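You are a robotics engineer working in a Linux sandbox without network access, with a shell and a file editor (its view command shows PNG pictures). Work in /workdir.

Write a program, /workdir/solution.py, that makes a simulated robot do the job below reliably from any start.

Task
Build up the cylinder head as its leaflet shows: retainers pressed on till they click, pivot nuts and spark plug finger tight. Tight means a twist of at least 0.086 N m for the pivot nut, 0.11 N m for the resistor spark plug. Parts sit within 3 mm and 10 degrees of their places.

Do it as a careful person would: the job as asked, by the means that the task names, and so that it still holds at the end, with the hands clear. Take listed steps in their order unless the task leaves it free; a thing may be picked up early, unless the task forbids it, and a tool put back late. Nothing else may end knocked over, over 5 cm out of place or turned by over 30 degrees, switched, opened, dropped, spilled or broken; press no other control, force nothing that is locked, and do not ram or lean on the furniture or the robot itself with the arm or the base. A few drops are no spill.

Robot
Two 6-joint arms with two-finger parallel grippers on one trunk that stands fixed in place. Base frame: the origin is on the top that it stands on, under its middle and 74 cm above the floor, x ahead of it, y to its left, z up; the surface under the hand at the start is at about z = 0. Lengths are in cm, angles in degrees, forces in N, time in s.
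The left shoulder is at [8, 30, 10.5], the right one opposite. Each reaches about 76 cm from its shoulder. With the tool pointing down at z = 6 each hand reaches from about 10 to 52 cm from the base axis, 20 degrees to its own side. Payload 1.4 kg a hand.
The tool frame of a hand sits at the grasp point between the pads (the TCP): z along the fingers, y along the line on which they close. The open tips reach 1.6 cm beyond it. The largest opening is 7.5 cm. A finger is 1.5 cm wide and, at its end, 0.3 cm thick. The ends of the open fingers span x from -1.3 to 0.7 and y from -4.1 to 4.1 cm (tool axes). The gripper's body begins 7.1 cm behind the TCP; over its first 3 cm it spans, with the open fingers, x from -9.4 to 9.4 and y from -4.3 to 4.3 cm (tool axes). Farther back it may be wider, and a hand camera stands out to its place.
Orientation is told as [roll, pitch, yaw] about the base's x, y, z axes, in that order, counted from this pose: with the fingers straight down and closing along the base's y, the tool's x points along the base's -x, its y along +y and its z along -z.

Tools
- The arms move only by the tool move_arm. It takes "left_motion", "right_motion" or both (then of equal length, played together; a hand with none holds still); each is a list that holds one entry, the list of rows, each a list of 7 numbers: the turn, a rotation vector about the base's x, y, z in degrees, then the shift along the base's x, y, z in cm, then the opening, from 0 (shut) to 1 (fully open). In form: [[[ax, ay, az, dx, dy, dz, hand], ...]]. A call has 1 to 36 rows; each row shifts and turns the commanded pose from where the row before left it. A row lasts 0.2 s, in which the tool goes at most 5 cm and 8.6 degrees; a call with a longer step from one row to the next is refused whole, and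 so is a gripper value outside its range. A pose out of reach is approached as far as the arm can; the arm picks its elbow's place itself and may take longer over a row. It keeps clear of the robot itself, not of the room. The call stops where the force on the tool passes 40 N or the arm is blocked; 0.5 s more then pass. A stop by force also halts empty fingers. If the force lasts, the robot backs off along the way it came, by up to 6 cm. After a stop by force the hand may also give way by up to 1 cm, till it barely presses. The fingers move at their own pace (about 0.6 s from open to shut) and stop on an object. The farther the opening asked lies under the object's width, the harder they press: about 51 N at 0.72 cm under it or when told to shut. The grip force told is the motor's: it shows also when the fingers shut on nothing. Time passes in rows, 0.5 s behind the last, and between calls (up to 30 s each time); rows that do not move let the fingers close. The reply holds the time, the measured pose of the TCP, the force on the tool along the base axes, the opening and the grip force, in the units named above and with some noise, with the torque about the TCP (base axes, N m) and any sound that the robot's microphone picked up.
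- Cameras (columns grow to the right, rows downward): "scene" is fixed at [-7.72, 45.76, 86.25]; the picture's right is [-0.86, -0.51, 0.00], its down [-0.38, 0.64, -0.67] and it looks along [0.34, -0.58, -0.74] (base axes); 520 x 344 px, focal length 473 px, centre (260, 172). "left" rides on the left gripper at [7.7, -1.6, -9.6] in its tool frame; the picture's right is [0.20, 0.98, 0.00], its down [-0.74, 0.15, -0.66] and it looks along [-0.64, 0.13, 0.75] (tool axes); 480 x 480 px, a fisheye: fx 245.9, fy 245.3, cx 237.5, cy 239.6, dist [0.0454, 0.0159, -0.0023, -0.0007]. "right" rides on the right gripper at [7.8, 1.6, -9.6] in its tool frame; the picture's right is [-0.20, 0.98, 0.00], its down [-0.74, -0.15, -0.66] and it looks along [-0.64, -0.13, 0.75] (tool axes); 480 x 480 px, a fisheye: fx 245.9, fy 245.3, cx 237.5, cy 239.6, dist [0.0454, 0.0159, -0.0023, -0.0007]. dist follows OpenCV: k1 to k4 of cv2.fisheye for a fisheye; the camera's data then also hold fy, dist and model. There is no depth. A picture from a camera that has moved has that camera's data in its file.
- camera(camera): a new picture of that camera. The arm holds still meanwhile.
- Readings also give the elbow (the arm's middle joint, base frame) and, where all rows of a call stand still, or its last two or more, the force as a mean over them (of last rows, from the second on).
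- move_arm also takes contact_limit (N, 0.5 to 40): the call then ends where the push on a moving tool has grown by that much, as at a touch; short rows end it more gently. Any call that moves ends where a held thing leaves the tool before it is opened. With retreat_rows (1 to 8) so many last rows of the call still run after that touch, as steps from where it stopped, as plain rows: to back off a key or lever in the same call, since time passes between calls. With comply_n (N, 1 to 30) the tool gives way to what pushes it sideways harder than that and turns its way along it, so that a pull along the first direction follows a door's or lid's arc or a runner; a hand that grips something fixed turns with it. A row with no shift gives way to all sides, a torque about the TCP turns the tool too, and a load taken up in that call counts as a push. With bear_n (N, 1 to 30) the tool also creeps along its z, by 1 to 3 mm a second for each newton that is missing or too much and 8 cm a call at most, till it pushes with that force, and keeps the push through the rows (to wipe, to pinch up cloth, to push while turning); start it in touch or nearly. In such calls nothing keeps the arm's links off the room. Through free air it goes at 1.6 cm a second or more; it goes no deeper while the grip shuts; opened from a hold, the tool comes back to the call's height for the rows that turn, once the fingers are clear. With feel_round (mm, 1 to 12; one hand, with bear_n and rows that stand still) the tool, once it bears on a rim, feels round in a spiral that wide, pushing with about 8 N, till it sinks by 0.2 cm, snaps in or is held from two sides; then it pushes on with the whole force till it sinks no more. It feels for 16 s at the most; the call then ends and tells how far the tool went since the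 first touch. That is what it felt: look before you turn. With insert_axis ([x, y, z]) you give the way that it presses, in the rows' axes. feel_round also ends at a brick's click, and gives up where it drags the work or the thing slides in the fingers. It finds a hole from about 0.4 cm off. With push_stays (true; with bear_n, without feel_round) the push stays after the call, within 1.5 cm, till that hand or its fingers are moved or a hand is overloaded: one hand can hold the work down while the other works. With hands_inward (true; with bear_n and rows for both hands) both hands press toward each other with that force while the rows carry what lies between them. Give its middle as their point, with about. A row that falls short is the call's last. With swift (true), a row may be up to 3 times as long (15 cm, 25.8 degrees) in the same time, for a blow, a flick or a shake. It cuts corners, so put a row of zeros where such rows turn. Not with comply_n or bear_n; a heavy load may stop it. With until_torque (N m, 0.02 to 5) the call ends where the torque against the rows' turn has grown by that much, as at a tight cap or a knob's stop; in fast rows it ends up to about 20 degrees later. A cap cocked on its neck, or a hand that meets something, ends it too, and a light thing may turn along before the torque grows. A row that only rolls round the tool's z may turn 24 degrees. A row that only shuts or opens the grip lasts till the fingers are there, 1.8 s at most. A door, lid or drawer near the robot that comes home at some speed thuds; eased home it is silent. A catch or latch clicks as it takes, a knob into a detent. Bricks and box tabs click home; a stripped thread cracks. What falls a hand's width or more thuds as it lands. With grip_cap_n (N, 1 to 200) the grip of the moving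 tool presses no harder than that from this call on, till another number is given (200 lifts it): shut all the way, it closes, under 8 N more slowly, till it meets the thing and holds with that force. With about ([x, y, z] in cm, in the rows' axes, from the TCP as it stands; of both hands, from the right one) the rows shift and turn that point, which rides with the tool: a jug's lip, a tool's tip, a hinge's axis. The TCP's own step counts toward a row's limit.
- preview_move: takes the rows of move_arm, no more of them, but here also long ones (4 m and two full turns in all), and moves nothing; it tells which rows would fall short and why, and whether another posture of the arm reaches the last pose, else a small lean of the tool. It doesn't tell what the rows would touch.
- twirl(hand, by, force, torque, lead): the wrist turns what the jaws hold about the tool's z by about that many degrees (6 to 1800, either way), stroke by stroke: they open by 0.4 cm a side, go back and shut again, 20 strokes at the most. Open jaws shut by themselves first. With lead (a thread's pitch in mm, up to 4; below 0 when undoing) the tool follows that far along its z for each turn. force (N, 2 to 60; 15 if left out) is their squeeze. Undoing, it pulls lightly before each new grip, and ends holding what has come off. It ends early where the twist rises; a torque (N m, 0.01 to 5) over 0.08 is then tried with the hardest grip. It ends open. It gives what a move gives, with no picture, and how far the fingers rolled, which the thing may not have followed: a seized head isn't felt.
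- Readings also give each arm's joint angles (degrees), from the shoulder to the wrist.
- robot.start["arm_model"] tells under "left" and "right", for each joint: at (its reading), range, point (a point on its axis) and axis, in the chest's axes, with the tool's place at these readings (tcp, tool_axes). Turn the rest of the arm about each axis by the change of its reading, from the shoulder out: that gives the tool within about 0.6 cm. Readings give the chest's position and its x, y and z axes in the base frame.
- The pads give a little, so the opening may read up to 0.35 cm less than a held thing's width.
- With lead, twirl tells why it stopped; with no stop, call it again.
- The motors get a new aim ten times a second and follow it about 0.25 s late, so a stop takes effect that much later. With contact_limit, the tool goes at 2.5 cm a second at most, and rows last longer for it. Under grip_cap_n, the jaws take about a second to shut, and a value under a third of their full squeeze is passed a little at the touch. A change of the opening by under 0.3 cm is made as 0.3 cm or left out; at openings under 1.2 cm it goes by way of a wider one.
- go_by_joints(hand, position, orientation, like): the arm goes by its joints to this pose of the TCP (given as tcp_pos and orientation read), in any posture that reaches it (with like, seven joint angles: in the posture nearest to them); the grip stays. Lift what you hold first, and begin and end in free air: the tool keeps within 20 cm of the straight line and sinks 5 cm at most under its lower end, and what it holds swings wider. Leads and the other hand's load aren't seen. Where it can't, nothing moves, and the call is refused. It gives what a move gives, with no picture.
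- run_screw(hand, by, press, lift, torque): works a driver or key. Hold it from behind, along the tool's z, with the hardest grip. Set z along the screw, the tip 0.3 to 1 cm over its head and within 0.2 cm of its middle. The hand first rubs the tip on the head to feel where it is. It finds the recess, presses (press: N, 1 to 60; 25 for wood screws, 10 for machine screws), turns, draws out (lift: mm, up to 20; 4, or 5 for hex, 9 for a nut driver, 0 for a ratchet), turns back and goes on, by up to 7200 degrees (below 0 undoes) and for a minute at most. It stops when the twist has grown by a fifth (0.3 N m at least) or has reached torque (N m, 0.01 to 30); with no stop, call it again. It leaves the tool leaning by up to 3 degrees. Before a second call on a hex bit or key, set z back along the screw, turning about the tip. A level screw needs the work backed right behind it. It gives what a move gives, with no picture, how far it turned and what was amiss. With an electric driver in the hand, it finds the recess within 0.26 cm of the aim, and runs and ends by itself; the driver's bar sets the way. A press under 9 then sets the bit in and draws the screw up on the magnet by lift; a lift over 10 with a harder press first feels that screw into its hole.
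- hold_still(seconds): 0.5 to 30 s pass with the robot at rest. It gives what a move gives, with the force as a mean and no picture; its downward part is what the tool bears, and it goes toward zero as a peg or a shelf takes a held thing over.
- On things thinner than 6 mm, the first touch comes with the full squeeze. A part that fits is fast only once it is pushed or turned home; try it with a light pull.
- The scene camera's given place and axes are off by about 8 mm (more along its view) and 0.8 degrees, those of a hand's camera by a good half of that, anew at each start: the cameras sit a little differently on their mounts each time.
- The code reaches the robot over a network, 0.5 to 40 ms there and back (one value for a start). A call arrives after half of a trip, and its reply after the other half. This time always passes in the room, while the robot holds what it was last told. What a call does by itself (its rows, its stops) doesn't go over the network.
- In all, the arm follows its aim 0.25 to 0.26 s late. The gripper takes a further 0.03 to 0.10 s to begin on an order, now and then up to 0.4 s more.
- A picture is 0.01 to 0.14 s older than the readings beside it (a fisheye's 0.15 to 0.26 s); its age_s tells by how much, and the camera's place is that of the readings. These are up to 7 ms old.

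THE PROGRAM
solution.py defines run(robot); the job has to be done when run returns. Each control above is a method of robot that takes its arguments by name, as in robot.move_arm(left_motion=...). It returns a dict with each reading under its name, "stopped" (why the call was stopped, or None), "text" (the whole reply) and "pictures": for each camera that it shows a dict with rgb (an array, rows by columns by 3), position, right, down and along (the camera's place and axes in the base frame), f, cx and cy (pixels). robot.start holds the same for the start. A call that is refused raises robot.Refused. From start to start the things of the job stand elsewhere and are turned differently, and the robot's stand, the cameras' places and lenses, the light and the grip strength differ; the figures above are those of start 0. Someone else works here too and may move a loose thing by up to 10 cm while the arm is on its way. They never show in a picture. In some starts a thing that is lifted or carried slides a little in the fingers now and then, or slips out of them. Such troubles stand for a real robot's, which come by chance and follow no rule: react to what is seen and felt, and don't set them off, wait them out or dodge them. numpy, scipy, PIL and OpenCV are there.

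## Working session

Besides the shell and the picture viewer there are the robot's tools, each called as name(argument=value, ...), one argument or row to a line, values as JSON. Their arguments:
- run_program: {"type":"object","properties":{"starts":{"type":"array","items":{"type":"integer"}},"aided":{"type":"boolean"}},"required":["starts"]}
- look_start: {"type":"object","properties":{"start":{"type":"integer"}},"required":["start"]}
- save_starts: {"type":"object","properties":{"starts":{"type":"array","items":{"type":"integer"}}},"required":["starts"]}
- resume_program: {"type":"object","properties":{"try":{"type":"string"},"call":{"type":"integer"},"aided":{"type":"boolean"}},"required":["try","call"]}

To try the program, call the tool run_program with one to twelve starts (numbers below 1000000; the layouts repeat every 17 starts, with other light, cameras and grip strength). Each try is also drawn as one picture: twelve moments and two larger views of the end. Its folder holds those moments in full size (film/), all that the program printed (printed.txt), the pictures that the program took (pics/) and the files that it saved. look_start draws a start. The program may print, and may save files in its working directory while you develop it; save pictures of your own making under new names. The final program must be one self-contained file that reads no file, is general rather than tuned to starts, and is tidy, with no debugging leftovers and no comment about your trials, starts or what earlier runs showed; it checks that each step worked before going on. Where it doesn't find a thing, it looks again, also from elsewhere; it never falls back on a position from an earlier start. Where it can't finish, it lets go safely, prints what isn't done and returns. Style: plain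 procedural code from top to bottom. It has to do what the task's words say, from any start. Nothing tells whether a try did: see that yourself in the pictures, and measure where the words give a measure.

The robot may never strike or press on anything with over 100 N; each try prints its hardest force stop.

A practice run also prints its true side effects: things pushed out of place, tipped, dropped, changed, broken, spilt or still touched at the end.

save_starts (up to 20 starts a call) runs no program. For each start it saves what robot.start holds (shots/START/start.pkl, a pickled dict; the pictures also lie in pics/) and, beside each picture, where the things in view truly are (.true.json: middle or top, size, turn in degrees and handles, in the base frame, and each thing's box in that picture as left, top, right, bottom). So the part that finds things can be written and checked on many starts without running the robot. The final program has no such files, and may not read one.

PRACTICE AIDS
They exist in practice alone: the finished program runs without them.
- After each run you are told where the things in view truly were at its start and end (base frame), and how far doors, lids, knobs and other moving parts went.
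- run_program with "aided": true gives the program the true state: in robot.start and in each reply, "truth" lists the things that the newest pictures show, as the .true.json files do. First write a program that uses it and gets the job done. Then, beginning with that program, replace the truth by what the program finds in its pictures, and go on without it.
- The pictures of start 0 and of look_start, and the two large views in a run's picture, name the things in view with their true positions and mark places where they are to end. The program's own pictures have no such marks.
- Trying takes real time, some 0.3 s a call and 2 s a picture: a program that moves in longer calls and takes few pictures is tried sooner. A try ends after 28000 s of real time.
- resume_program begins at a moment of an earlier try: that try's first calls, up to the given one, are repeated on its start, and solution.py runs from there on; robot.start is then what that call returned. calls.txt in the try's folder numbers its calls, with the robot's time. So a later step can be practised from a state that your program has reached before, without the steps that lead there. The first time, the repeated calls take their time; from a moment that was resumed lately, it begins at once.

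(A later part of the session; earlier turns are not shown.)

```bash
cd /workdir && cat src/f_plan.py src/g_handle.py
```

```text
# ---------------------------------------------------------------- choosing hand, grasp and way

LIFT = 3.5


def opening_for(width):
    return min(width + 1.2, FULL_OPENING)


@lru_cache(None)
def grasps_of(kind):
    """The ways to take a part: the tool's pose in the part's frame as it holds it, and as it reaches for it."""
    part, grasps = PARTS[kind], []
    back = inv(part["rests"][0]) if part["rests"] else at()
    for number, (point, turns, width, depth) in enumerate(part["grips"]):
        for turn, lean, tilt in product(turns, range(-40, 46, 5), (0, -10, 10) if len(turns) == 2 else (0,)):
            holding, reaching = (back @ at(*point) @ rz(turn) @ rx(side) @ downward(0, lean) @ at(z=-depth) for side in (0, tilt))
            grasps.append(dict(holding=holding, reaching=reaching, width=width, fits=number == 0 and tilt == 0, tilt=tilt))
    return grasps


def strain(hand, tools, rises):
    """What it costs to work at these poses of the tool and so high above them; infinite where out of reach."""
    room = np.min([leeway(hand, joints_for(hand, at(z=height) @ tools)) for height in rises], axis=0)
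    lean = np.degrees(np.arccos(-tools[..., 2, 2].clip(-1, 1)))
    return np.where(room > 2.5, 4 / np.maximum(room, 2.5) + (lean / 40) ** 2, np.inf)


def crowding(hand, tool, rises, room, width):
    """What it costs to go straight down to a pose of the tool; infinite where the room is in the way."""
    gap = min(gap_at(hand, joints, room, width, False) for joints in joints_for(hand, at(z=np.linspace(0, max(rises), 4)) @ tool))
    return np.inf if gap < 0.05 else 1.5 * max(1 / (gap + 0.1) - 1.2, 0)


def open_places(thing, count=14):
    """Poses in which a part could rest on open parts of the table, spread out before the robot."""
    spots = np.array([(x, y) for x in range(14, 44, 2) for y in range(-42, 43, 2)])
    dots = np.concatenate([carry(place_of(other), other["shape"]["dots"]) for other in things_but([thing])])
    gaps = cKDTree(dots[:, :2]).query(spots)[0]
    reach = np.min([norm(spots - ARM[hand]["base"], axis=1) for hand in HANDS], axis=0)
    merit, poses = np.where((gaps > 5) & (reach > 17), np.minimum(gaps, 11) - 0.15 * abs(reach - 28), -np.inf), []
    for _ in range(count):
        if merit.max() > -np.inf:
            spot = spots[merit.argmax()]
            merit[norm(spots - spot, axis=1) < 7] = -np.inf
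            for rest in PARTS[thing["kind"]]["rests"]:
                poses += list(at(*spot) @ rz(ROUND[::2]) @ at(*-carry(rest, [thing["shape"]["middle"]])[0, :2]) @ rest)
    return np.array(poses).reshape(-1, 4, 4)


def above_table(tools, width):
    """Whether the hand is level enough and clear of the table at these poses."""
    corners = np.r_[hand_shape(round(opening_for(width), 1))["corners"], CAMERA_BOX["corners"]]
    heights = tools[..., 2, :3] @ corners.T + tools[..., 2, 3:]
    return (heights > np.where(corners[:, 2] < -3, 0.8, -0.2 * abs(tools[..., 2, 1:2]).clip(0, 0.1) * 10)).all(axis=-1) & (abs(tools[..., 2, 1]) < 0.2)


def seats_at(kind, place):
    return at(*place, PARTS[kind]["seat"]) @ rz(PARTS[kind]["turns"])


def choose_move(thing, place):
    """The first of the fewest and easiest moves that bring a part to its place on the head, or with no place, into the open.

    Gives the cost of all moves, the hand, the grasp's number and where to set the part down (None: on the head).
    """
    part, grasps, spots = PARTS[thing["kind"]], grasps_of(thing["kind"]), open_places(thing)
    seats = head_pose() @ seats_at(thing["kind"], place) if place else spots[:0]
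    poses, entry = np.r_[thing["pose"][None], seats, spots], part["gates"][0] - part["seat"] + 0.6
    on_head = np.isin(np.arange(len(poses)), 1 + np.arange(len(seats)))
    tools = poses[:, None] @ np.array([grasp["holding"] for grasp in grasps])
    tools[0] = thing["pose"] @ np.array([grasp["reaching"] for grasp in grasps])
    widths, fits, tilts = (np.array([grasp[key] for grasp in grasps]) for key in ("width", "fits", "tilt"))
    usable = fits | ~on_head[:, None]
    for width in set(widths):
        usable[:, widths == width] &= above_table(tools[:, widths == width], width)
    costs, heights = np.full((len(poses), 2, len(grasps)), np.inf), {False: (0, LIFT + 1), True: (0, entry, entry + 1.5)}
    for (side, hand), (goal, rises) in product(enumerate(HANDS), heights.items()):
        chosen = usable & (on_head == goal)[:, None]
        costs[:, side][chosen] = strain(hand, tools[chosen], rises)
    for hand, tool in thing["tried"]:
        costs[0, HANDS.index(hand)] += 1.5 * np.exp(-(norm(tools[0, :, :3, :3] - tool[:3, :3], axis=(1, 2)) / 0.5) ** 2)
    costs = (costs + 0.2 * abs(tilts) + 0.3 * ~fits).reshape(len(poses), -1)
    ends, checked = on_head if place else np.arange(len(poses)) > 0, set()
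    rooms = [room_for(hand, [thing], drops=()) for hand in HANDS]
    while True:
        ahead, steps = np.where(ends, 0, np.inf), []
        for _ in range(4):
            arrive = costs + ahead[:, None]
            leave = costs + arrive.min(axis=0) + 4
            steps.append((leave.argmin(axis=1), arrive.argmin(axis=0)))
            ahead = np.where(ends, 0, leave.min(axis=1))
        if ahead[0] == np.inf:
            return np.inf, None, None, None
        node, route = 0, []
        for grasp_from, node_with in steps[::-1]:
            if not ends[node]:
                route += [(node, grasp_from[node]), (node_with[grasp_from[node]], grasp_from[node])]
                node = route[-1][0]
        if checked.issuperset(route):
            node, number = route[1]
            return ahead[0], HANDS[number // len(grasps)], number, None if on_head[node] else poses[node]
        for node, number in set(route) - checked:
            side, grasp = divmod(number, len(grasps))
            costs[node, number] += crowding(HANDS[side], tools[node, grasp], heights[on_head[node]], rooms[side], opening_for(widths[grasp]))
            checked.add((node, number))


# ---------------------------------------------------------------- taking parts from the table

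def holds(hand):
    thing = ARM[hand]["held"]
    return thing is not None and width_now(hand) > 0.5 * thing["width"]


def slid_to(thing, in_hand):
    """The nearest pose in the hand to which a part gets by sliding along the pads and swinging between them."""
    slid = to_step(at(z=-1) @ in_hand @ inv(at(z=-1) @ thing["gripped"])) * [1, 0, 1, 0, 1, 0]
    return at(z=1) @ from_step(slid) @ at(z=-1) @ thing["gripped"]


def see_in_hand(view, others=()):
    """Corrects the pose of the held part in the hand. Gives the share of its edges that were found."""
    mount, thing = ARM[view["hand"]]["mount"], ARM[view["hand"]]["held"]
    form, screens, rest = thing.get("detail", thing["shape"]), screens_in(view, [thing]), thing["gripped"]
    trust = trust_in(at(z=-1) @ rest, 0.15, 0.06, 0.15 if others else 0.03, 0.7, 2.5, 0.7)
    pose, score, _ = fit(view, form, inv(mount) @ thing["in_hand"], trust, screens, (2, 1, 0.6), inv(mount) @ rest, 1.5, others)
    guesses = [inv(mount) @ at(z=1 + shift) @ ry(swing) @ at(z=-1) @ rest
               for swing in range(-36, 37, 12) for shift in ((-0.5, 0, 0.5, 1) if others else (0,))]
    starts = sorted((start for guess in guesses for start in best_shifts(view, form, guess, screens, 15, 1)), key=lambda start: -start[0])
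    for _, start in starts[:4]:
        other = fit(view, form, start, trust, screens, (4, 2, 1, 0.6), inv(mount) @ slid_to(thing, mount @ start), 1.5, others)
        if other[1] > score + 0.09:
            pose, score = other[:2]
    if score > 0.35:
        thing["in_hand"], moved = mount @ pose, to_step(inv(rest) @ mount @ pose)
        if moved @ trust @ moved > 12:
            thing["gripped"] = slid_to(thing, thing["in_hand"])
    return score


def see_in_stand(view, rod, reach):
    """Corrects the poses of the stand and of a rod in it. False if the rod isn't there."""
    camera, stand = camera_of(view), things_of("stand")[0]
    pose, score, _ = search(view, stand["shape"], [inv(camera) @ stand["pose"]], trust_on_table("stand", stand["pose"]),
                            screens_in(view, [stand]), reach)
    if score > 0.4:
        for thing in [stand, *[thing for thing in THINGS if "hole" in thing]][::-1]:
            thing["pose"] = camera @ pose @ inv(stand["pose"]) @ thing["pose"]
    upright = inv(camera) @ stand["pose"] @ at(0, rod["hole"], 0.4)
    pose, score, _ = search(view, rod["shape"], [upright], within(0.03, 0.03, 0.005, 1.5, 1.5, 0.1), screens_in(view, [rod]), 0,
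                            (8, 5, 3, 2, 1, 0.6))
    rod["pose"] = camera @ pose
    return score > 0.45


def see_on_table(view, thing, reach):
    """Corrects the pose of a part that rests on the table or in the stand. False if it isn't there."""
    if "hole" in thing:
        return see_in_stand(view, thing, reach)
    camera, form, screens = camera_of(view), thing["shape"], screens_in(view, [thing])
    trust = trust_on_table(thing["kind"], thing["pose"])
    pose, score, _ = search(view, form, [inv(camera) @ thing["pose"]], trust, screens, reach, gap=1.5)
    if thing["kind"] == "spring":
        fits = [(*search(view, coil, [pose], trust, screens, 10, (1.5, 1, 0.6), 2), coil) for coil in map(coil_shape, range(0, 360, 30))]
        pose, coil_score, _, thing["detail"] = max(fits, key=lambda result: result[1])
        score = max(score, coil_score)
    metal = metal_in(colours_on_table(view, [thing])[1], PARTS[thing["kind"]]["brass"])
    there = score > 0.4 and metal[silhouette(view, form, pose)].mean() > 0.3
    if there:
        thing["pose"] = camera @ pose
    return there


def feel_table(hand, thing):
    """Touches the table beside a part, and corrects the part's pose along the line of sight by the height found."""
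    corners, level = hand_shape(round(width_now(hand), 1))["corners"], thing.get("level", 0)
    depth = carry(tool_now(hand), corners)[:, 2].min() - level + 0.8
    sight = middle_of(thing) - (tool_now(hand) @ ARM[hand]["mount"])[:3, 3]
    lower(hand, depth)
    table = carry(tool_now(hand), corners)[:, 2].min()
    if abs(table) < 0.7:
        thing.update(pose=at(*sight * (table - level) / sight[2]) @ thing["pose"], level=table)
        lower(hand, -depth)
    return abs(table) < 0.7


def reach_for(hand, thing, grasp):
    """Brings the open fingers round a part. False if it isn't where it was thought or they don't get down beside it."""
    planned = thing["pose"] @ grasp["reaching"]
    for reach in (25, 8, 5):
        if not see_on_table(look(hand), thing, reach):
            thing["missed"] = True
            return False
        tool = thing["pose"] @ grasp["reaching"]
        moved = to_step(inv(planned) @ tool)
        if norm(moved[:3]) > 2 or norm(moved[3:]) > 12:
            return False
        if reach == 25:
            slide(hand, at(z=2.3) @ tool)
        else:
            settle(hand, at(z=2.3) @ tool, tolerance=0.025 * reach, tries=4)
        if reach == 8 and "hole" not in thing and not feel_table(hand, thing):
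            return False
    for most in (3, 0.6):
        if (tool_now(hand) - tool)[2, 3] > 0.12:
            lower(hand, min((tool_now(hand) - tool)[2, 3], most))
    return norm((inv(tool_now(hand)) @ tool)[:3, 3] * [1, 1, 1.4]) < 0.55


def pick(hand, thing, number):
    """Takes a part with the grasp of this number and lifts it. False if the hand is left empty."""
    arm, grasps = ARM[hand], grasps_of(thing["kind"])
    grasp = grasps[number % len(grasps)]
    opening, lift = opening_for(grasp["width"]), LIFT + ("hole" in thing)
    thing["tried"].append((hand, thing["pose"] @ grasp["reaching"]))
    park(other_than(hand))
    if not travel(hand, at(z=LIFT) @ thing["pose"] @ grasp["reaching"], opening):
        return False
    if reach_for(hand, thing, grasp):
        set_grip(hand, 0, 4, grip_cap_n=PARTS[thing["kind"]]["force"])
        if abs(width_now(hand) + 0.12 - grasp["width"]) < 0.35:
            tool, nominal = tool_now(hand), inv(grasp["holding"])
            offset = (inv(tool) @ thing["pose"] - inv(grasp["reaching"]))[:3, 3]
            gripped = at(*offset * [1, 0, 1]) @ nominal
            thing.update(in_hand=gripped, gripped=gripped, taken=gripped, width=grasp["width"], tried=[], level=0)
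            thing.pop("hole", None)
            arm["held"] = thing
            rise(hand, lift)
            return True
        set_grip(hand, opening, 2)
    rise(hand, max(0, (at(z=LIFT) @ thing["pose"] @ grasp["reaching"] - tool_now(hand))[2, 3]))
    return False


def let_go(hand, height):
    """Opens the fingers and lifts them away."""
    thing = ARM[hand]["held"]
    set_grip(hand, opening_for(thing["width"]), 2)
    ARM[hand]["held"] = None
    rise(hand, height)


def set_down(hand, pose):
    """Sets the held part down on the table at a pose. False if the hand doesn't get there with it."""
    thing = ARM[hand]["held"]
    park(other_than(hand))
    if not travel(hand, at(z=LIFT) @ pose @ inv(thing["in_hand"])) or not holds(hand):
        return False
    slide(hand, at(z=-0.5) @ pose @ inv(thing["in_hand"]), 0.5)
    thing["pose"] = at(*(place_of(thing) - pose)[:2, 3]) @ pose
    let_go(hand, LIFT)
    thing["missed"] = not see_on_table(look(hand), thing, 15)
    return True


def lose(thing, place):
    """Takes a part off the list, to be sought round a place."""
    forget(thing)
    JOB["lost"].append(([thing["kind"]], place))


def empty_hand(hand):
    """Sets down what a hand still holds, or notes that it has lost it."""
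    thing = ARM[hand]["held"]
    if holds(hand):
        poses = open_places(thing)
        askew = poses @ inv(thing["taken"]) @ thing["in_hand"]
        poses = np.r_[poses, at(z=-carry(askew, thing["shape"]["corners"])[..., 2].min(axis=-1)) @ askew]
        tools = poses @ inv(thing["in_hand"])
        costs = np.where(above_table(tools, thing["width"]), strain(hand, tools, (0, LIFT)), np.inf)
        costs[len(askew):] += 10
        for number in np.argsort(costs)[:6]:
            if costs[number] < np.inf and holds(hand) and set_down(hand, poses[number]):
                break
    if ARM[hand]["held"] and not holds(hand):
        ARM[hand]["held"] = None
        lose(thing, tool_now(hand)[:3, 3])
        set_grip(hand, opening_for(thing["width"]), 8)


def make_room(thing):
    """Moves the nearest loose part that can be moved away from a part that can't be taken. False if there is none."""
    for other in sorted(loose_things(), key=lambda other: norm(middle_of(other) - middle_of(thing))):
        if other is not thing and norm(middle_of(other) - middle_of(thing)) < 12:
            _, hand, number, pose = choose_move(other, None)
            if hand:
                if pick(hand, other, number):
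                    set_down(hand, pose)
                    empty_hand(hand)
                return True
    return False


def fetch(kind, place):
    """Gets a part of a kind into a hand that can fit it at a place. Gives that hand, or None."""
    for _ in range(16):
        for hand in HANDS:
            if ARM[hand]["held"]:
                return hand if ARM[hand]["held"]["kind"] == kind else None
        for thing in [thing for thing in THINGS if thing.get("missed")]:
            lose(thing, middle_of(thing))
        while JOB["lost"]:
            survey(*JOB["lost"].pop())
        spare = [thing for thing in things_of(kind) if "on_head" not in thing]
        if not spare:
            survey([kind], head_pose()[:3, 3])
            spare = [thing for thing in things_of(kind) if "on_head" not in thing]
        if not spare:
            return None
        (_, hand, number, pose), thing = min(((choose_move(thing, place), thing) for thing in spare), key=lambda plan: plan[0][0])
        if hand is None:
            if not make_room(thing):
                return None
        elif pick(hand, thing, number):
            if pose is None and holds(hand):
                return hand
            if holds(hand):
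                set_down(hand, pose)
            empty_hand(hand)
    return None
```

```bash
cd /workdir && cat src/h_fit.py; sed -n '/^PARTS/,$p' src/b_shapes.py
```

```text
# ---------------------------------------------------------------- fitting parts on the head

def watch(hand, depth):
    """Sets the other hand's camera to look from the side at the held part, which is to go down by depth."""
    other, thing = other_than(hand), ARM[hand]["held"]
    target = place_of(thing)[:3, 3] - [0, 0, 1]
    sight, room = unit(target - (tool_now(hand) @ ARM[hand]["mount"])[:3, 3]), room_for(other, drops=(-3, 0, depth / 2, depth))
    postures = viewpoints(other, target, 17, 30, 8000, (0, 65))
    rays = target - (true_pose(other, postures) @ ARM[other]["mount"])[:, :3, 3]
    merits = norm(np.cross(sight, unit(rays)), axis=1) ** 2 / norm(rays, axis=1) * (abs(unit(rays)[:, 2] + 0.5) < 0.25)
    offers = []
    for merit, posture in sorted(zip(merits, postures), key=lambda offer: -offer[0])[:150]:
        if merit > 0 and len(offers) < 30 and gap_at(other, posture, room, FULL_OPENING) > 2:
            view = view_from(other, posture)
            back, screens = inv(camera_of(view)), screens_in(view, [thing, *things_of("head")])
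            shares = [shown_share(view, seen["shape"], back @ place_of(seen), screens) for seen in (thing, *things_of("head"))]
            offers.append((merit * shares[0] * shares[1], posture))
    for _, posture in sorted(offers, key=lambda offer: -offer[0])[:4]:
        if travel(other, true_pose(other, posture), FULL_OPENING) and see_head(look(other), learn=True):
            return True
    return False


def look_at_head(hand, watched, thing):
    """A view by a hand, and the further views that fit takes: that of the other hand if it watches."""
    own = look(hand)
    see_head(own)
    if not watched:
        return own, []
    side = look(other_than(hand))
    link = inv(camera_of(side)) @ ARM[side["hand"]]["head"] @ inv(ARM[hand]["head"]) @ camera_of(own)
    return own, [(side, link, screens_in(side, [thing]))]


def locate(hand, watched):
    """The held part's pose on the head, as the cameras show it."""
    see_in_hand(*look_at_head(hand, watched, ARM[hand]["held"]))
    return held_on_head(hand)


def see_seated(hand, thing, watched):
    """How far a part on the head is from where it was put, and the share of its edges that were found."""
    own, others = look_at_head(hand, watched, thing)
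    seat, form = inv(camera_of(own)) @ ARM[hand]["head"] @ thing["on_head"], thing.get("detail", thing["shape"])
    pose, score, _ = fit(own, form, seat, within(0.15, 0.15, 0.3, 3, 3, 10), screens_in(own, [thing]), (3, 2, 1, 0.6), gap=1.5, others=others)
    return to_step(inv(seat) @ pose), score


def held_on_head(hand):
    return inv(ARM[hand]["head"]) @ place_of(ARM[hand]["held"])


def tool_for(hand, seat, height):
    """The tool's pose that has the held part straight over its seat at a height."""
    return ARM[hand]["head"] @ at(z=height - seat[2, 3]) @ seat @ inv(ARM[hand]["held"]["in_hand"])


def align(hand, seat, height, watched):
    """Brings the held part straight over its seat at a height."""
    for attempt in range(4):
        seen = locate(hand, watched)
        if attempt and norm((seen - seat)[:2, 3]) < 0.08 and abs(seen[2, 3] - height) < 0.3 and norm(seen[:2, 2]) < 0.03:
            return
        if holds(hand):
            settle(hand, tool_for(hand, seat, height), ARM[hand]["held"]["in_hand"][:3, 3], 0.07)


def wiggle(hand, radius):
    """Circles the commanded pose round where it is."""
    command, steps = ARM[hand]["command"], np.linspace(0, 1, 33)
    radii = 0.3 + (radius - 0.3) * steps
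    commands = [*(at(radii * np.cos(6 * np.pi * steps), radii * np.sin(6 * np.pi * steps)) @ command), command, command]
    send(hand, commands, [ARM[hand]["grip"]] * len(commands))


def pass_gates(hand, seat, watched):
    """Lowers the aligned part past each height at which it may catch, wiggling it where it does. True once it is down."""
    height = held_on_head(hand)[2, 3]
    for gate in PARTS[ARM[hand]["held"]["kind"]]["gates"]:
        lower(hand, height - (gate - 0.9))
        height = gate - 0.9
        for radius in (0.7, 0.9, None):
            seen = locate(hand, watched)
            if not holds(hand) or norm((seen - seat)[:2, 3]) > 0.6 or norm(seen[:2, 2]) > 0.2:
                return False
            if seen[2, 3] < gate - 0.28:
                break
            if radius is None:
                return False
            wiggle(hand, radius)
    return True


def insert(hand, place):
    """Lowers the held part onto its seat and lets it go. False, with the part lifted off again, if it doesn't get there."""
    arm, thing = ARM[hand], ARM[hand]["held"]
    part, seats = PARTS[thing["kind"]], seats_at(thing["kind"], place)
    hover, room = part["gates"][0] + 0.55, room_for(hand, drops=())
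    tools, rises = head_pose() @ seats @ inv(thing["in_hand"]), (0, hover - part["seat"] + 1)
    costs = [cost + crowding(hand, tool, rises, room, opening_for(thing["width"])) if cost < np.inf else cost
             for cost, tool in zip(strain(hand, tools, rises), tools)]
    seat, arm["head"] = seats[np.argmin(costs)], head_pose()
    if not travel(hand, tool_for(hand, seat, hover + 1)) or not holds(hand):
        return False
    see_head(look(hand), learn=True)
    watched = watch(hand, hover - part["seat"] + 1)
    for _ in range(5):
        align(hand, seat, hover, watched)
        if holds(hand) and pass_gates(hand, seat, watched):
            thing["on_head"] = at(z=-2.8) @ seat if thing["kind"] == "rod" else seat
            let_go(hand, max(hover - part["seat"], 2.5))
            see_seated(hand, thing, watched)
            return True
        slide(hand, at(z=hover + 1 - held_on_head(hand)[2, 3]) @ tool_now(hand), 0.5)
        if not holds(hand) or strain(hand, tool_for(hand, seat, part["seat"]), rises) == np.inf:
            break
    return False


def press(hand, place):
    """Presses a retainer home with the fingertips on both sides of the valve's stem. True once it clicks."""
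    arm, turn = ARM[hand], inv(ARM[hand]["head"]) @ tool_now(hand)
    turn[:3, 3] = 0
    corners = hand_shape(1.1)["corners"]
    heights = carry(turn, corners)[:, 2]
    tip, clicks = corners[heights < heights.min() + 0.1].mean(axis=0) * [1, 0, 1], JOB["clicks"]

    def tips_at(height):
        return arm["head"] @ at(*place, height) @ turn @ at(*-tip)

    for _ in range(6):
        slide(hand, tips_at(13), grip=1.15 / FULL_OPENING)
        see_head(look(hand))
        settle(hand, tips_at(13), tip, 0.06)
        lower(hand, 1.2)
        start, joints = read_joints(hand, arm["command"]), joints_now(hand)
        lever = carry(read_pose(hand, joints + 0.01 * np.eye(6)), [tip])[:, 0, 2] - carry(read_pose(hand, joints), [tip])[0, 2]
        for force in (5, 10, 15, 20, 25, 30, 34, 38):
            command = read_pose(hand, start - force * np.degrees(lever) / STIFFNESS)
            if not send(hand, between(arm["command"], command, 4), [arm["grip"]] * 4) or JOB["clicks"] > clicks:
                break
        send(hand, between(arm["command"], read_pose(hand, start), 8), [arm["grip"]] * 8)
        slide(hand, tips_at(15.5))
        if JOB["clicks"] > clicks:
            return True
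    return False


def choose_turn(thing):
    """The hand, its lean, and the yaws from which and by which it can turn a hexagon, stroke by stroke."""
    part, yaws, offers = PARTS[thing["kind"]], np.arange(180, -180, -10), []
    opening, drop = opening_for(thing["width"]), part["seat"] - part["tight"]
    for hand, lean in product(HANDS, range(5, 41, 5)):
        tools, room = place_of(thing) @ at(z=part["hexagon"] - drop), room_for(hand, [thing], drops=())
        tools = at(*tools[:3, 3]) @ downward(yaws + JOB["state"][38], lean) @ at(z=-1.15)
        costs = np.array([cost + crowding(hand, tool, (0, drop), room, opening) if cost < np.inf else cost
                          for cost, tool in zip(strain(hand, tools, (0, drop + 2)), tools)])
        for first, span in product(range(len(yaws)), (60, 120)):
            offers.append((np.roll(costs, -first)[:span // 10 + 1].max() + 2 * (span < 120), hand, lean, yaws[first], span))
    return min(offers)


def tighten(thing):
    """Screws a nut or the plug down till it twice in a row resists more than its twist. True once it is tight."""
    part, (cost, hand, lean, first, span) = PARTS[thing["kind"]], choose_turn(thing)
    arm, opening, height = ARM[hand], opening_for(thing["width"]), part["seat"] - 0.05

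    def tool_at(yaw, height):
        return arm["head"] @ at(*thing["on_head"][:2, 3], height + part["hexagon"]) @ downward(yaw, lean) @ at(z=-1.15)

    clear, arm["head"] = thing["shape"]["corners"][:, 2].max() - part["hexagon"] + 1.5, head_pose()
    park(other_than(hand))
    if cost == np.inf or not travel(hand, tool_at(first, height + clear), opening):
        return False
    see_head(look(hand), learn=True)
    settle(hand, tool_at(first, height + 1))
    lower(hand, 1)
    resisted = tight = False
    for _ in range(11 * 360 // span):
        set_grip(hand, 0, 3, grip_cap_n=part["force"])
        turns = np.linspace(0, span, 19)[1:]
        follow(hand, joints_for(hand, tool_at(first - turns, height - 0.3)), until_torque=part["twist"])
        turned = to_step(tool_at(first, height) @ inv(tool_now(hand)))[5]
        tight, resisted = resisted and bool(JOB["reply"]["stopped"]) and turned < 85, bool(JOB["reply"]["stopped"])
        height = max(height - PITCH * turned / 360, part["tight"])
        set_grip(hand, opening, 1)
        if tight:
            break
        follow(hand, joints_for(hand, tool_at(first - np.linspace(turned, 0, int(abs(turned) / 7.5) + 2)[1:], height)))
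    rise(hand, clear)
    thing["on_head"] = at(z=part["tight"] - part["seat"]) @ thing["on_head"]
    see_seated(hand, thing, False)
    return tight


def fit_part(kind, place):
    """One step of the leaflet. True once it is done."""
    for _ in range(4):
        hand = fetch(kind, place)
        if hand is None:
            return False
        thing = ARM[hand]["held"]
        if insert(hand, place):
            return press(hand, place) if kind == "retainer" else tighten(thing) if "tight" in PARTS[kind] else True
        empty_hand(hand)
    return False


def run(robot):
    steps = [(kind, place) for kind, part in PARTS.items() for place in part["places"]]
    begin(robot)
    views = find_head()
    if views and find_stand(views):
        survey(PARTS, head_pose()[:3, 3], views)
        while steps and fit_part(*steps[0]):
            steps.pop(0)
    for hand in HANDS:
        empty_hand(hand)
        park(hand)
    if steps:
        print("Not done:", ", ".join(PARTS[kind]["name"] for kind, _ in steps))
PARTS = {
    "guide": dict(name="push rod guide", brass=True, places=[(0, 0)], turns=[0], rests=[at()], force=35,
                  grips=[((1.9, 0, 1), ALONG, 6.62, 0.9)] + [((2, y, 1.1), ACROSS, 2.1, 0.9) for y in (-2.2, 0, 2.2)],
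                  gates=(13.95, 12.35, 9.05), seat=8.45),
    "spring": dict(name="valve spring", brass=False, places=[(VALVE_X, y) for y in SIDES], turns=ROUND, rests=[at()], force=20,
                   grips=[((0, 0, 2.1), ROUND, 2.1, 0.9)], gates=(12.3, 9.1), seat=8.45),
    "retainer": dict(name="spring retainer", brass=True, places=[(VALVE_X, y) for y in SIDES], turns=ROUND, rests=[at()], force=35,
                     grips=[((0, 0, 0.7), ROUND, 2.2, 1.15)], gates=(12.3, 11.8), seat=11.2),
    "rod": dict(name="push rod", brass=False, places=[(ROD_X, y) for y in SIDES], turns=ROUND, rests=[], force=35,
                grips=[((0, 0, 10.6), ROUND, 0.6, 0.9)], gates=(10.05, 8.42, 4.6), seat=3.8),
    "rocker": dict(name="rocker arm", brass=False, places=[(0, y) for y in SIDES], turns=[0], rests=[at()], force=35,
                   grips=[((0.2, 0, 1.1), ALONG, 1.94, 0.9), ((1.7, 0, 0.75), ALONG, 1.8, 0.9),
                          ((-1.5, 0, 0.7), ALONG, 1.8, 0.9), ((-0.1, 0, 0.7), ACROSS, 5.95, 0.9)],
                   gates=(13.8, 12.75), seat=12.1),
    "nut": dict(name="pivot nut", brass=True, places=[(0, y) for y in SIDES], turns=ROUND, rests=[at(z=0.75) @ ry(90)], force=35,
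                grips=[((1.75, 0, 0.75), ALONG, 1.73, 1.15), ((1.18, 0, 0.75), ACROSS, 2.36, 1.15)],
                gates=(14.0,), seat=13.5, hexagon=1.85, tight=12.8, twist=0.14),
    "plug": dict(name="spark plug", brass=False, places=[(PLUG_X, 0)], turns=ROUND, rests=[at(z=0.97) @ ry(90)], force=35,
                 grips=[((2.5, 0, 0.97), ALONG, 2.17, 1.0), ((4.4, 0, 0.97), ALONG, 1.3, 1.0)],
                 gates=(8.42,), seat=7.8, hexagon=2.6, tight=7.3, twist=0.18),
}
```

```bash
cd /workdir && for s in 28 31 36 30; do echo "#### $s"; tac runs/030_start$s/log.txt | awk '/=== step/{print; exit} {print}' | tac | cut -c1-230 | head -40; done
```

```text
#### 28
=== step 6 rod (2.0, 2.1) call 302 t 548.7 cpu 54
[302] choose_move rod (2.00,2.10) -> (5.57,right,464,None) at [ 35.75 -18.51   6.16] lean 30 tilt 0 w 0.6 
[304]   see_on_table right rod 25 -> True 0.64 [ 35.7  -18.62   6.16] 
[306]   see_on_table right rod 8 -> True 0.66 [ 35.65 -18.6    6.16] 
[307]   see_on_table right rod 5 -> True 0.65 [ 35.64 -18.6    6.17] 
[313] pick right rod 464 -> True F [-2.6, 0.1, -2.3] w 0.48 T[36.1, -19.3, 10.3] y-90.0 t2 z[4.6, 16.1] 
[315]  watch right 7.80 -> False  
[316]   locate right False -> [ 2.13  1.89 11.53] tilt [0.7  0.32] s 0.65 0.72 ih [-0.13  0.01  0.01  0.76] F [0.6, -1.4, -0.8] w 0.48 T[34.2, 3.0, 17.3] y-60.0 t2 z[11.6, 23.1] 
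[321]   locate right False -> [ 1.74  2.27 10.55] tilt [-0.06  0.15] s 0.64 0.70 ih [-0.11  0.01  0.01  0.98] F [1.0, 1.6, -0.1] w 0.48 T[33.9, 3.3, 16.3] y-60.0 t1 z[10.6, 22.1] 
[327]   locate right False -> [ 2.01  2.12 10.71] tilt [-0.05 -0.14] s 0.65 0.72 ih [-0.11  0.01  0.01  1.01] F [0.6, 1.9, 1.7] w 0.48 T[34.1, 3.2, 16.5] y-60.0 t1 z[10.8, 22.2] 
[329]   locate right False -> [ 4.29  3.71 10.08] tilt [-11.01  -8.69] s 0.68 0.79 ih [ -0.57  -0.01  -0.44 -13.22] F [1.2, 1.5, 1.2] w 0.48 T[34.2, 3.1, 15.0] y-60.0 t1 z[9.3, 20.8] 
[329]  pass_gates right [2.  2.1 3.8] False -> False  
[330] insert right (2.00,2.10) -> False  
[330] empty_hand right -> None  
[330]  travel right [32.56  3.56 22.58] -> False NO WAY 
[330] insert right (2.00,2.10) -> False  
[330] empty_hand right -> None  
[330]  travel right [32.56  3.56 22.58] -> False NO WAY 
[330] insert right (2.00,2.10) -> False  
[330] empty_hand right -> None  
[330]  travel right [32.56  3.56 22.58] -> False NO WAY 
[330] insert right (2.00,2.10) -> False  
[330] empty_hand right -> None  
[330] empty_hand left -> None  
[330] empty_hand right -> None  
Not done: push rod, rocker arm, rocker arm, pivot nut, pivot nut, spark plug
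END calls 331 pics 103 t 595.7 cpu 56
#### 31
=== step 6 rod (2.0, 2.1) call 346 t 606.9 cpu 57
[346] choose_move rod (2.00,2.10) -> (5.51,right,464,None) at [ 40.95 -20.42   6.15] lean 30 tilt 0 w 0.6 
[348]   see_on_table right rod 25 -> True 0.74 [ 40.93 -20.42   6.15] 
[350]   see_on_table right rod 8 -> True 0.75 [ 40.86 -20.45   6.15] 
[351]   see_on_table right rod 5 -> True 0.74 [ 40.86 -20.45   6.16] 
[356] pick right rod 464 -> True F [-0.6, 0.4, -0.9] w 0.48 T[41.0, -19.8, 10.0] y-90.0 t2 z[4.3, 15.7] 
[358]  watch right 7.80 -> False  
[359]   locate right False -> [ 2.19  1.98 11.34] tilt [-1.06 -0.3 ] s 0.71 0.77 ih [-0.11  0.02  0.   -1.08] F [-1.3, -1.9, -2.3] w 0.48 T[39.1, -2.0, 16.9] y-76.0 t3 z[11.2, 22.7] 
[365]   locate right False -> [ 1.96  2.2  10.47] tilt [-0.26  0.56] s 0.68 0.74 ih [-0.15  0.03  0.   -0.86] F [2.0, 2.3, 2.2] w 0.48 T[39.0, -1.7, 16.1] y-75.0 t4 z[10.3, 21.8] 
[371]   locate right False -> [ 1.72  1.92 10.6 ] tilt [1.69 0.74] s 0.68 0.76 ih [-0.09  0.03  0.01  1.23] F [1.5, 1.0, 2.7] w 0.48 T[39.1, -1.9, 16.2] y-75.0 t3 z[10.5, 21.9] 
[375]   locate right False -> [ 2.04  2.04 10.58] tilt [-0.22  0.08] s 0.68 0.77 ih [-0.1   0.03  0.01  0.86] F [1.5, 1.9, 0.8] w 0.48 T[39.2, -1.9, 16.2] y-75.0 t2 z[10.5, 22.0] 
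[377]   locate right False -> [2.8  2.33 9.2 ] tilt [-3.93 -1.35] s 0.72 0.79 ih [-0.2   0.01 -0.   -2.96] F [1.8, 2.5, 1.3] w 0.48 T[39.2, -1.9, 14.8] y-75.0 t2 z[9.0, 20.5] 
[377]  pass_gates right [2.  2.1 3.8] False -> False  
[379]   locate right False -> [ 2.66  2.2  11.28] tilt [-3.42 -1.23] s 0.68 0.76 ih [-0.19  0.02 -0.01 -2.77] F [-2.8, -2.0, -1.1] w 0.48 T[39.1, -2.0, 16.9] y-75.0 t2 z[11.1, 22.6] 
[385]   locate right False -> [ 1.61  1.82 10.5 ] tilt [2.33 1.42] s 0.70 0.71 ih [-0.16  0.03  0.01 -0.12] F [1.2, 1.4, 1.6] w 0.48 T[38.9, -2.0, 16.1] y-75.0 t6 z[10.4, 21.9] 
[391]   locate right False -> [ 2.17  2.04 10.56] tilt [-0.93 -0.23] s 0.68 0.78 ih [-0.16  0.03 -0.   -1.03] F [0.6, 1.5, 0.6] w 0.48 T[39.0, -2.0, 16.1] y-75.0 t4 z[10.4, 21.9] 
[397]   locate right False -> [ 1.81  2.05 10.48] tilt [1.   0.15] s 0.68 0.76 ih [-0.12  0.03  0.   -0.11] F [-1.3, -1.6, -2.1] w 0.48 T[39.1, -2.0, 16.1] y-75.0 t4 z[10.3, 21.8] 
[404]   locate right False -> [ 2.6   2.31 10.28] tilt [-2.63 -1.14] s 0.72 0.80 ih [-0.16  0.03  0.   -0.89] F [1.5, 2.4, 4.0] w 0.48 T[39.1, -1.9, 15.9] y-75.0 t4 z[10.1, 21.6] 
[404]  pass_gates right [2.  2.1 3.8] False -> False  
[406]   locate right False -> [ 2.45  2.15 11.31] tilt [-2.5 -1. ] s 0.71 0.78 ih [-0.16  0.03  0.   -1.01] F [-2.9, -1.4, -1.6] w 0.48 T[39.0, -2.0, 16.9] y-75.0 t4 z[11.2, 22.7] 
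[412]   locate right False -> [ 1.86  1.99 10.44] tilt [1.03 0.23] s 0.67 0.78 ih [-0.16  0.04  0.   -0.42] F [0.8, 0.7, 0.7] w 0.48 T[38.9, -2.0, 16.0] y-75.0 t6 z[10.3, 21.8] 
[418]   locate right False -> [ 1.79  1.92 10.5 ] tilt [0.77 0.28] s 0.69 0.72 ih [-0.11  0.05  0.01  0.33] F [1.5, 2.5, 0.9] w 0.48 T[39.0, -2.0, 16.1] y-75.0 t4 z[10.4, 21.8] 
[424]   locate right False -> [ 2.53  2.03 10.53] tilt [-1.81 -0.56] s 0.68 0.78 ih [-0.15  0.03  0.   -1.74] F [0.6, 0.3, 0.3] w 0.48 T[39.2, -2.0, 16.1] y-75.0 t4 z[10.4, 21.9] 
[431]   locate right False -> [ 2.47  2.16 10.3 ] tilt [-2.28 -0.9 ] s 0.72 0.75 ih [-0.2   0.03 -0.01 -2.37] F [1.1, 0.9, 4.3] w 0.48 T[39.0, -2.0, 15.9] y-75.0 t4 z[10.1, 21.6] 
[433]   locate right False -> [2.83 2.23 9.97] tilt [-1.89 -1.94] s 0.71 0.79 ih [-0.2   0.04 -0.01 -2.75] F [1.2, 1.3, 1.1] w 0.48 T[39.5, -2.0, 15.5] y-74.0 t4 z[9.8, 21.3] 
[433]  pass_gates right [2.  2.1 3.8] False -> False  
[435]   locate right False -> [ 2.82  2.14 11.38] tilt [-2.19 -1.92] s 0.69 0.80 ih [-0.18  0.03 -0.02 -3.49] F [-2.4, -1.9, -2.0] w 0.48 T[39.4, -2.1, 17.0] y-75.0 t4 z[11.3, 22.7] 
[441]   locate right False -> [ 1.36  1.97 10.47] tilt [2.82 1.54] s 0.70 0.76 ih [-0.14  0.05  0.   -0.65] F [0.6, -0.3, -0.1] w 0.48 T[38.8, -1.8, 16.1] y-74.0 t5 z[10.3, 21.8] 
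[446]   locate right False -> [ 1.73  1.93 10.54] tilt [1.51 1.  ] s 0.68 0.74 ih [-0.1   0.05  0.01  1.04] F [-0.5, 0.8, -0.1] w 0.48 T[39.1, -1.9, 16.2] y-74.0 t4 z[10.4, 21.9] 
[451]   locate right False -> [ 2.17  2.11 10.61] tilt [-0.86 -0.24] s 0.69 0.77 ih [-0.12  0.04  0.01  0.11] F [2.0, 2.0, 1.1] w 0.48 T[39.2, -1.8, 16.3] y-73.0 t2 z[10.5, 22.0] 
[457]   locate right False -> [2.77 2.29 9.27] tilt [-3.56 -1.09] s 0.72 0.79 ih [-0.21  0.03 -0.01 -3.3 ] F [1.7, 1.8, 0.9] w 0.48 T[39.2, -1.9, 14.9] y-74.0 t3 z[9.1, 20.6] 
[457]  pass_gates right [2.  2.1 3.8] False -> False  
[459]   locate right False -> [ 2.42  2.02 11.41] tilt [-2.2  -0.55] s 0.72 0.80 ih [-0.16  0.03 -0.01 -2.01] F [-1.3, -1.9, -2.2] w 0.48 T[39.1, -2.1, 17.0] y-74.0 t3 z[11.3, 22.8] 
[465]   locate right False -> [ 4.64  3.05 10.89] tilt [-14.45  -5.77] s 0.68 0.80 ih [ -0.11   0.04  -0.16 -18.27] F [3.8, 2.6, 2.5] w 0.48 T[39.1, -2.0, 16.2] y-74.0 t5 z[10.4, 21.9] 
[466]   locate right False -> [ 4.25  2.85 10.89] tilt [-11.53  -4.56] s 0.68 0.81 ih [ -0.26   0.03  -0.17 -14.62] F [3.8, 2.6, 2.5] w 0.48 T[39.1, -2.0, 16.2] y-74.0 t4 z[10.4, 21.9] 
[467]   locate right False -> [ 3.92  2.7  10.89] tilt [-9.5  -3.66] s 0.69 0.80 ih [ -0.34   0.02  -0.16 -12.24] F [3.8, 2.6, 2.5] w 0.48 T[39.1, -2.0, 16.2] y-74.0 t4 z[10.4, 21.9] 
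[469]   locate right False -> [ 4.16  2.79 10.61] tilt [-10.29  -4.26] s 0.73 0.82 ih [ -0.31   0.02  -0.16 -10.69] F [0.7, 1.6, 4.4] w 0.48 T[39.2, -2.0, 15.9] y-74.0 t5 z[10.1, 21.6] 
[469]  pass_gates right [2.  2.1 3.8] False -> False  
[470] insert right (2.00,2.10) -> False  (5s)
[470] empty_hand right -> None  
#### 36
=== step 5 rod (2.0, -2.1) call 251 t 460.3 cpu 49
[251] choose_move rod (2.00,-2.10) -> (5.82,right,483,None) at [ 39.91 -14.76   6.15] lean 35 tilt 0 w 0.6 
[251] choose_move rod (2.00,-2.10) -> (5.64,left,392,None) at [ 39.98 -10.36   6.15] lean 30 tilt 0 w 0.6 
[253]   see_on_table left rod 25 -> True 0.67 [ 39.95 -10.34   6.15] 
[255]   see_on_table left rod 8 -> True 0.69 [ 40.15 -10.33   6.15] 
[258]   see_on_table left rod 5 -> True 0.70 [ 39.9  -10.6    6.15] 
[266] pick left rod 392 -> True F [-2.5, 2.6, -1.9] w 0.48 T[40.6, -9.8, 9.9] y-85.0 t2 z[4.1, 15.6] 
[268]  watch left 7.80 -> False  
[269]   locate left False -> [ 5.57 -3.37 11.63] tilt [-18.32   9.35] s 0.68 0.79 ih [  0.23   0.04   0.15 -21.71] F [0.9, -1.8, 0.9] w 0.48 T[38.9, 4.5, 17.2] y-70.0 t2 z[11.4, 22.9] 
[270]   locate left False -> [ 5.52 -3.34 11.61] tilt [-18.13   9.19] s 0.68 0.76 ih [  0.25   0.04   0.14 -21.45] F [0.9, -1.8, 0.9] w 0.48 T[38.9, 4.5, 17.2] y-70.0 t2 z[11.4, 22.9] 
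[271]   locate left False -> [ 5.43 -3.3  11.57] tilt [-17.68   9.01] s 0.67 0.76 ih [  0.25   0.04   0.14 -20.97] F [0.9, -1.8, 0.9] w 0.48 T[38.9, 4.5, 17.2] y-70.0 t2 z[11.4, 22.9] 
[272]   locate left False -> [ 5.21 -3.22 11.51] tilt [-16.63   8.66] s 0.68 0.77 ih [  0.27   0.04   0.13 -19.76] F [0.9, -1.8, 0.9] w 0.48 T[38.9, 4.5, 17.2] y-70.0 t2 z[11.4, 22.9] 
[274]   locate left False -> [ 5.58 -3.31 10.45] tilt [-19.08   9.87] s 0.71 0.76 ih [  0.26   0.04   0.14 -20.9 ] F [-0.1, 0.2, 5.4] w 0.49 T[38.8, 4.6, 15.9] y-71.0 t2 z[10.1, 21.6] 
[274]  pass_gates left [ 2.  -2.1  3.8] False -> False  
[275] insert left (2.00,-2.10) -> False  
[275] empty_hand left -> None  
[275]  travel left [38.19  3.37 23.3 ] -> False NO WAY 
[275] insert left (2.00,-2.10) -> False  
[275] empty_hand left -> None  
[275]  travel left [38.19  3.37 23.3 ] -> False NO WAY 
[275] insert left (2.00,-2.10) -> False  
[275] empty_hand left -> None  
[275]  travel left [38.19  3.37 23.3 ] -> False NO WAY 
[275] insert left (2.00,-2.10) -> False  
[275] empty_hand left -> None  
[275] empty_hand left -> None  
[276] empty_hand right -> None  
Not done: push rod, push rod, rocker arm, rocker arm, pivot nut, pivot nut, spark plug
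END calls 276 pics 95 t 496.4 cpu 51
#### 30
=== step 5 rod (2.0, -2.1) call 682 t 1519.4 cpu 172
[682] choose_move rod (2.00,-2.10) -> (5.37,left,373,None) at [ 29.9  -14.43   6.16] lean 25 tilt 0 w 0.6 
[682] choose_move rod (2.00,-2.10) -> (5.23,left,373,None) at [ 29.92 -10.03   6.16] lean 25 tilt 0 w 0.6 
[684]   see_on_table left rod 25 -> True 0.66 [29.88 -9.96  6.15] 
[686]   see_on_table left rod 8 -> True 0.63 [ 29.96 -10.01   6.15] 
[690]   see_on_table left rod 5 -> True 0.58 [ 29.58 -10.28   6.15] 
[698] pick left rod 373 -> True F [3.3, -4.1, 2.7] w 0.48 T[31.1, -10.1, 9.4] y-90.0 t2 z[3.7, 15.2] 
[700]  watch left 7.80 -> False  
[701]   locate left False -> [ 5.2  -4.35 11.39] tilt [-18.48   8.42] s 0.66 0.83 ih [ -0.25   0.05  -0.24 -22.39] F [0.8, -2.2, 3.2] w 0.48 T[29.1, 2.9, 15.9] y-71.0 t5 z[10.1, 21.6] 
[702]   locate left False -> [ 4.59 -4.14 11.17] tilt [-15.15   7.19] s 0.66 0.81 ih [ -0.26   0.04  -0.25 -18.7 ] F [0.8, -2.2, 3.2] w 0.48 T[29.1, 2.9, 15.9] y-71.0 t5 z[10.1, 21.6] 
[703]   locate left False -> [ 4.43 -4.07 11.14] tilt [-14.49   6.86] s 0.65 0.81 ih [ -0.24   0.03  -0.25 -17.83] F [0.8, -2.2, 3.2] w 0.48 T[29.1, 2.9, 15.9] y-71.0 t5 z[10.1, 21.6] 
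[704]   locate left False -> [ 4.2  -3.99 11.06] tilt [-13.     6.38] s 0.65 0.76 ih [ -0.26   0.04  -0.25 -16.35] F [0.8, -2.2, 3.2] w 0.48 T[29.1, 2.9, 15.9] y-71.0 t5 z[10.1, 21.6] 
[706]   locate left False -> [ 3.95 -3.71 11.09] tilt [-13.15   6.93] s 0.67 0.79 ih [ -0.28   0.03  -0.25 -14.14] F [-0.6, -1.0, 8.1] w 0.48 T[29.0, 3.2, 15.9] y-72.0 t6 z[10.1, 21.6] 
[706]  pass_gates left [ 2.  -2.1  3.8] False -> False  
[707] insert left (2.00,-2.10) -> False  
[707] empty_hand left -> None  
[707]  travel left [27.48  4.11 22.75] -> False NO WAY 
[707] insert left (2.00,-2.10) -> False  
[707] empty_hand left -> None  
[707]  travel left [27.48  4.11 22.75] -> False NO WAY 
[707] insert left (2.00,-2.10) -> False  
[707] empty_hand left -> None  
[707]  travel left [27.48  4.11 22.75] -> False NO WAY 
[707] insert left (2.00,-2.10) -> False  
[707] empty_hand left -> None  
[707] empty_hand left -> None  
[708] empty_hand right -> None  
Not done: push rod, push rod, rocker arm, rocker arm, pivot nut, pivot nut, spark plug
END calls 708 pics 212 t 1557.6 cpu 174
```

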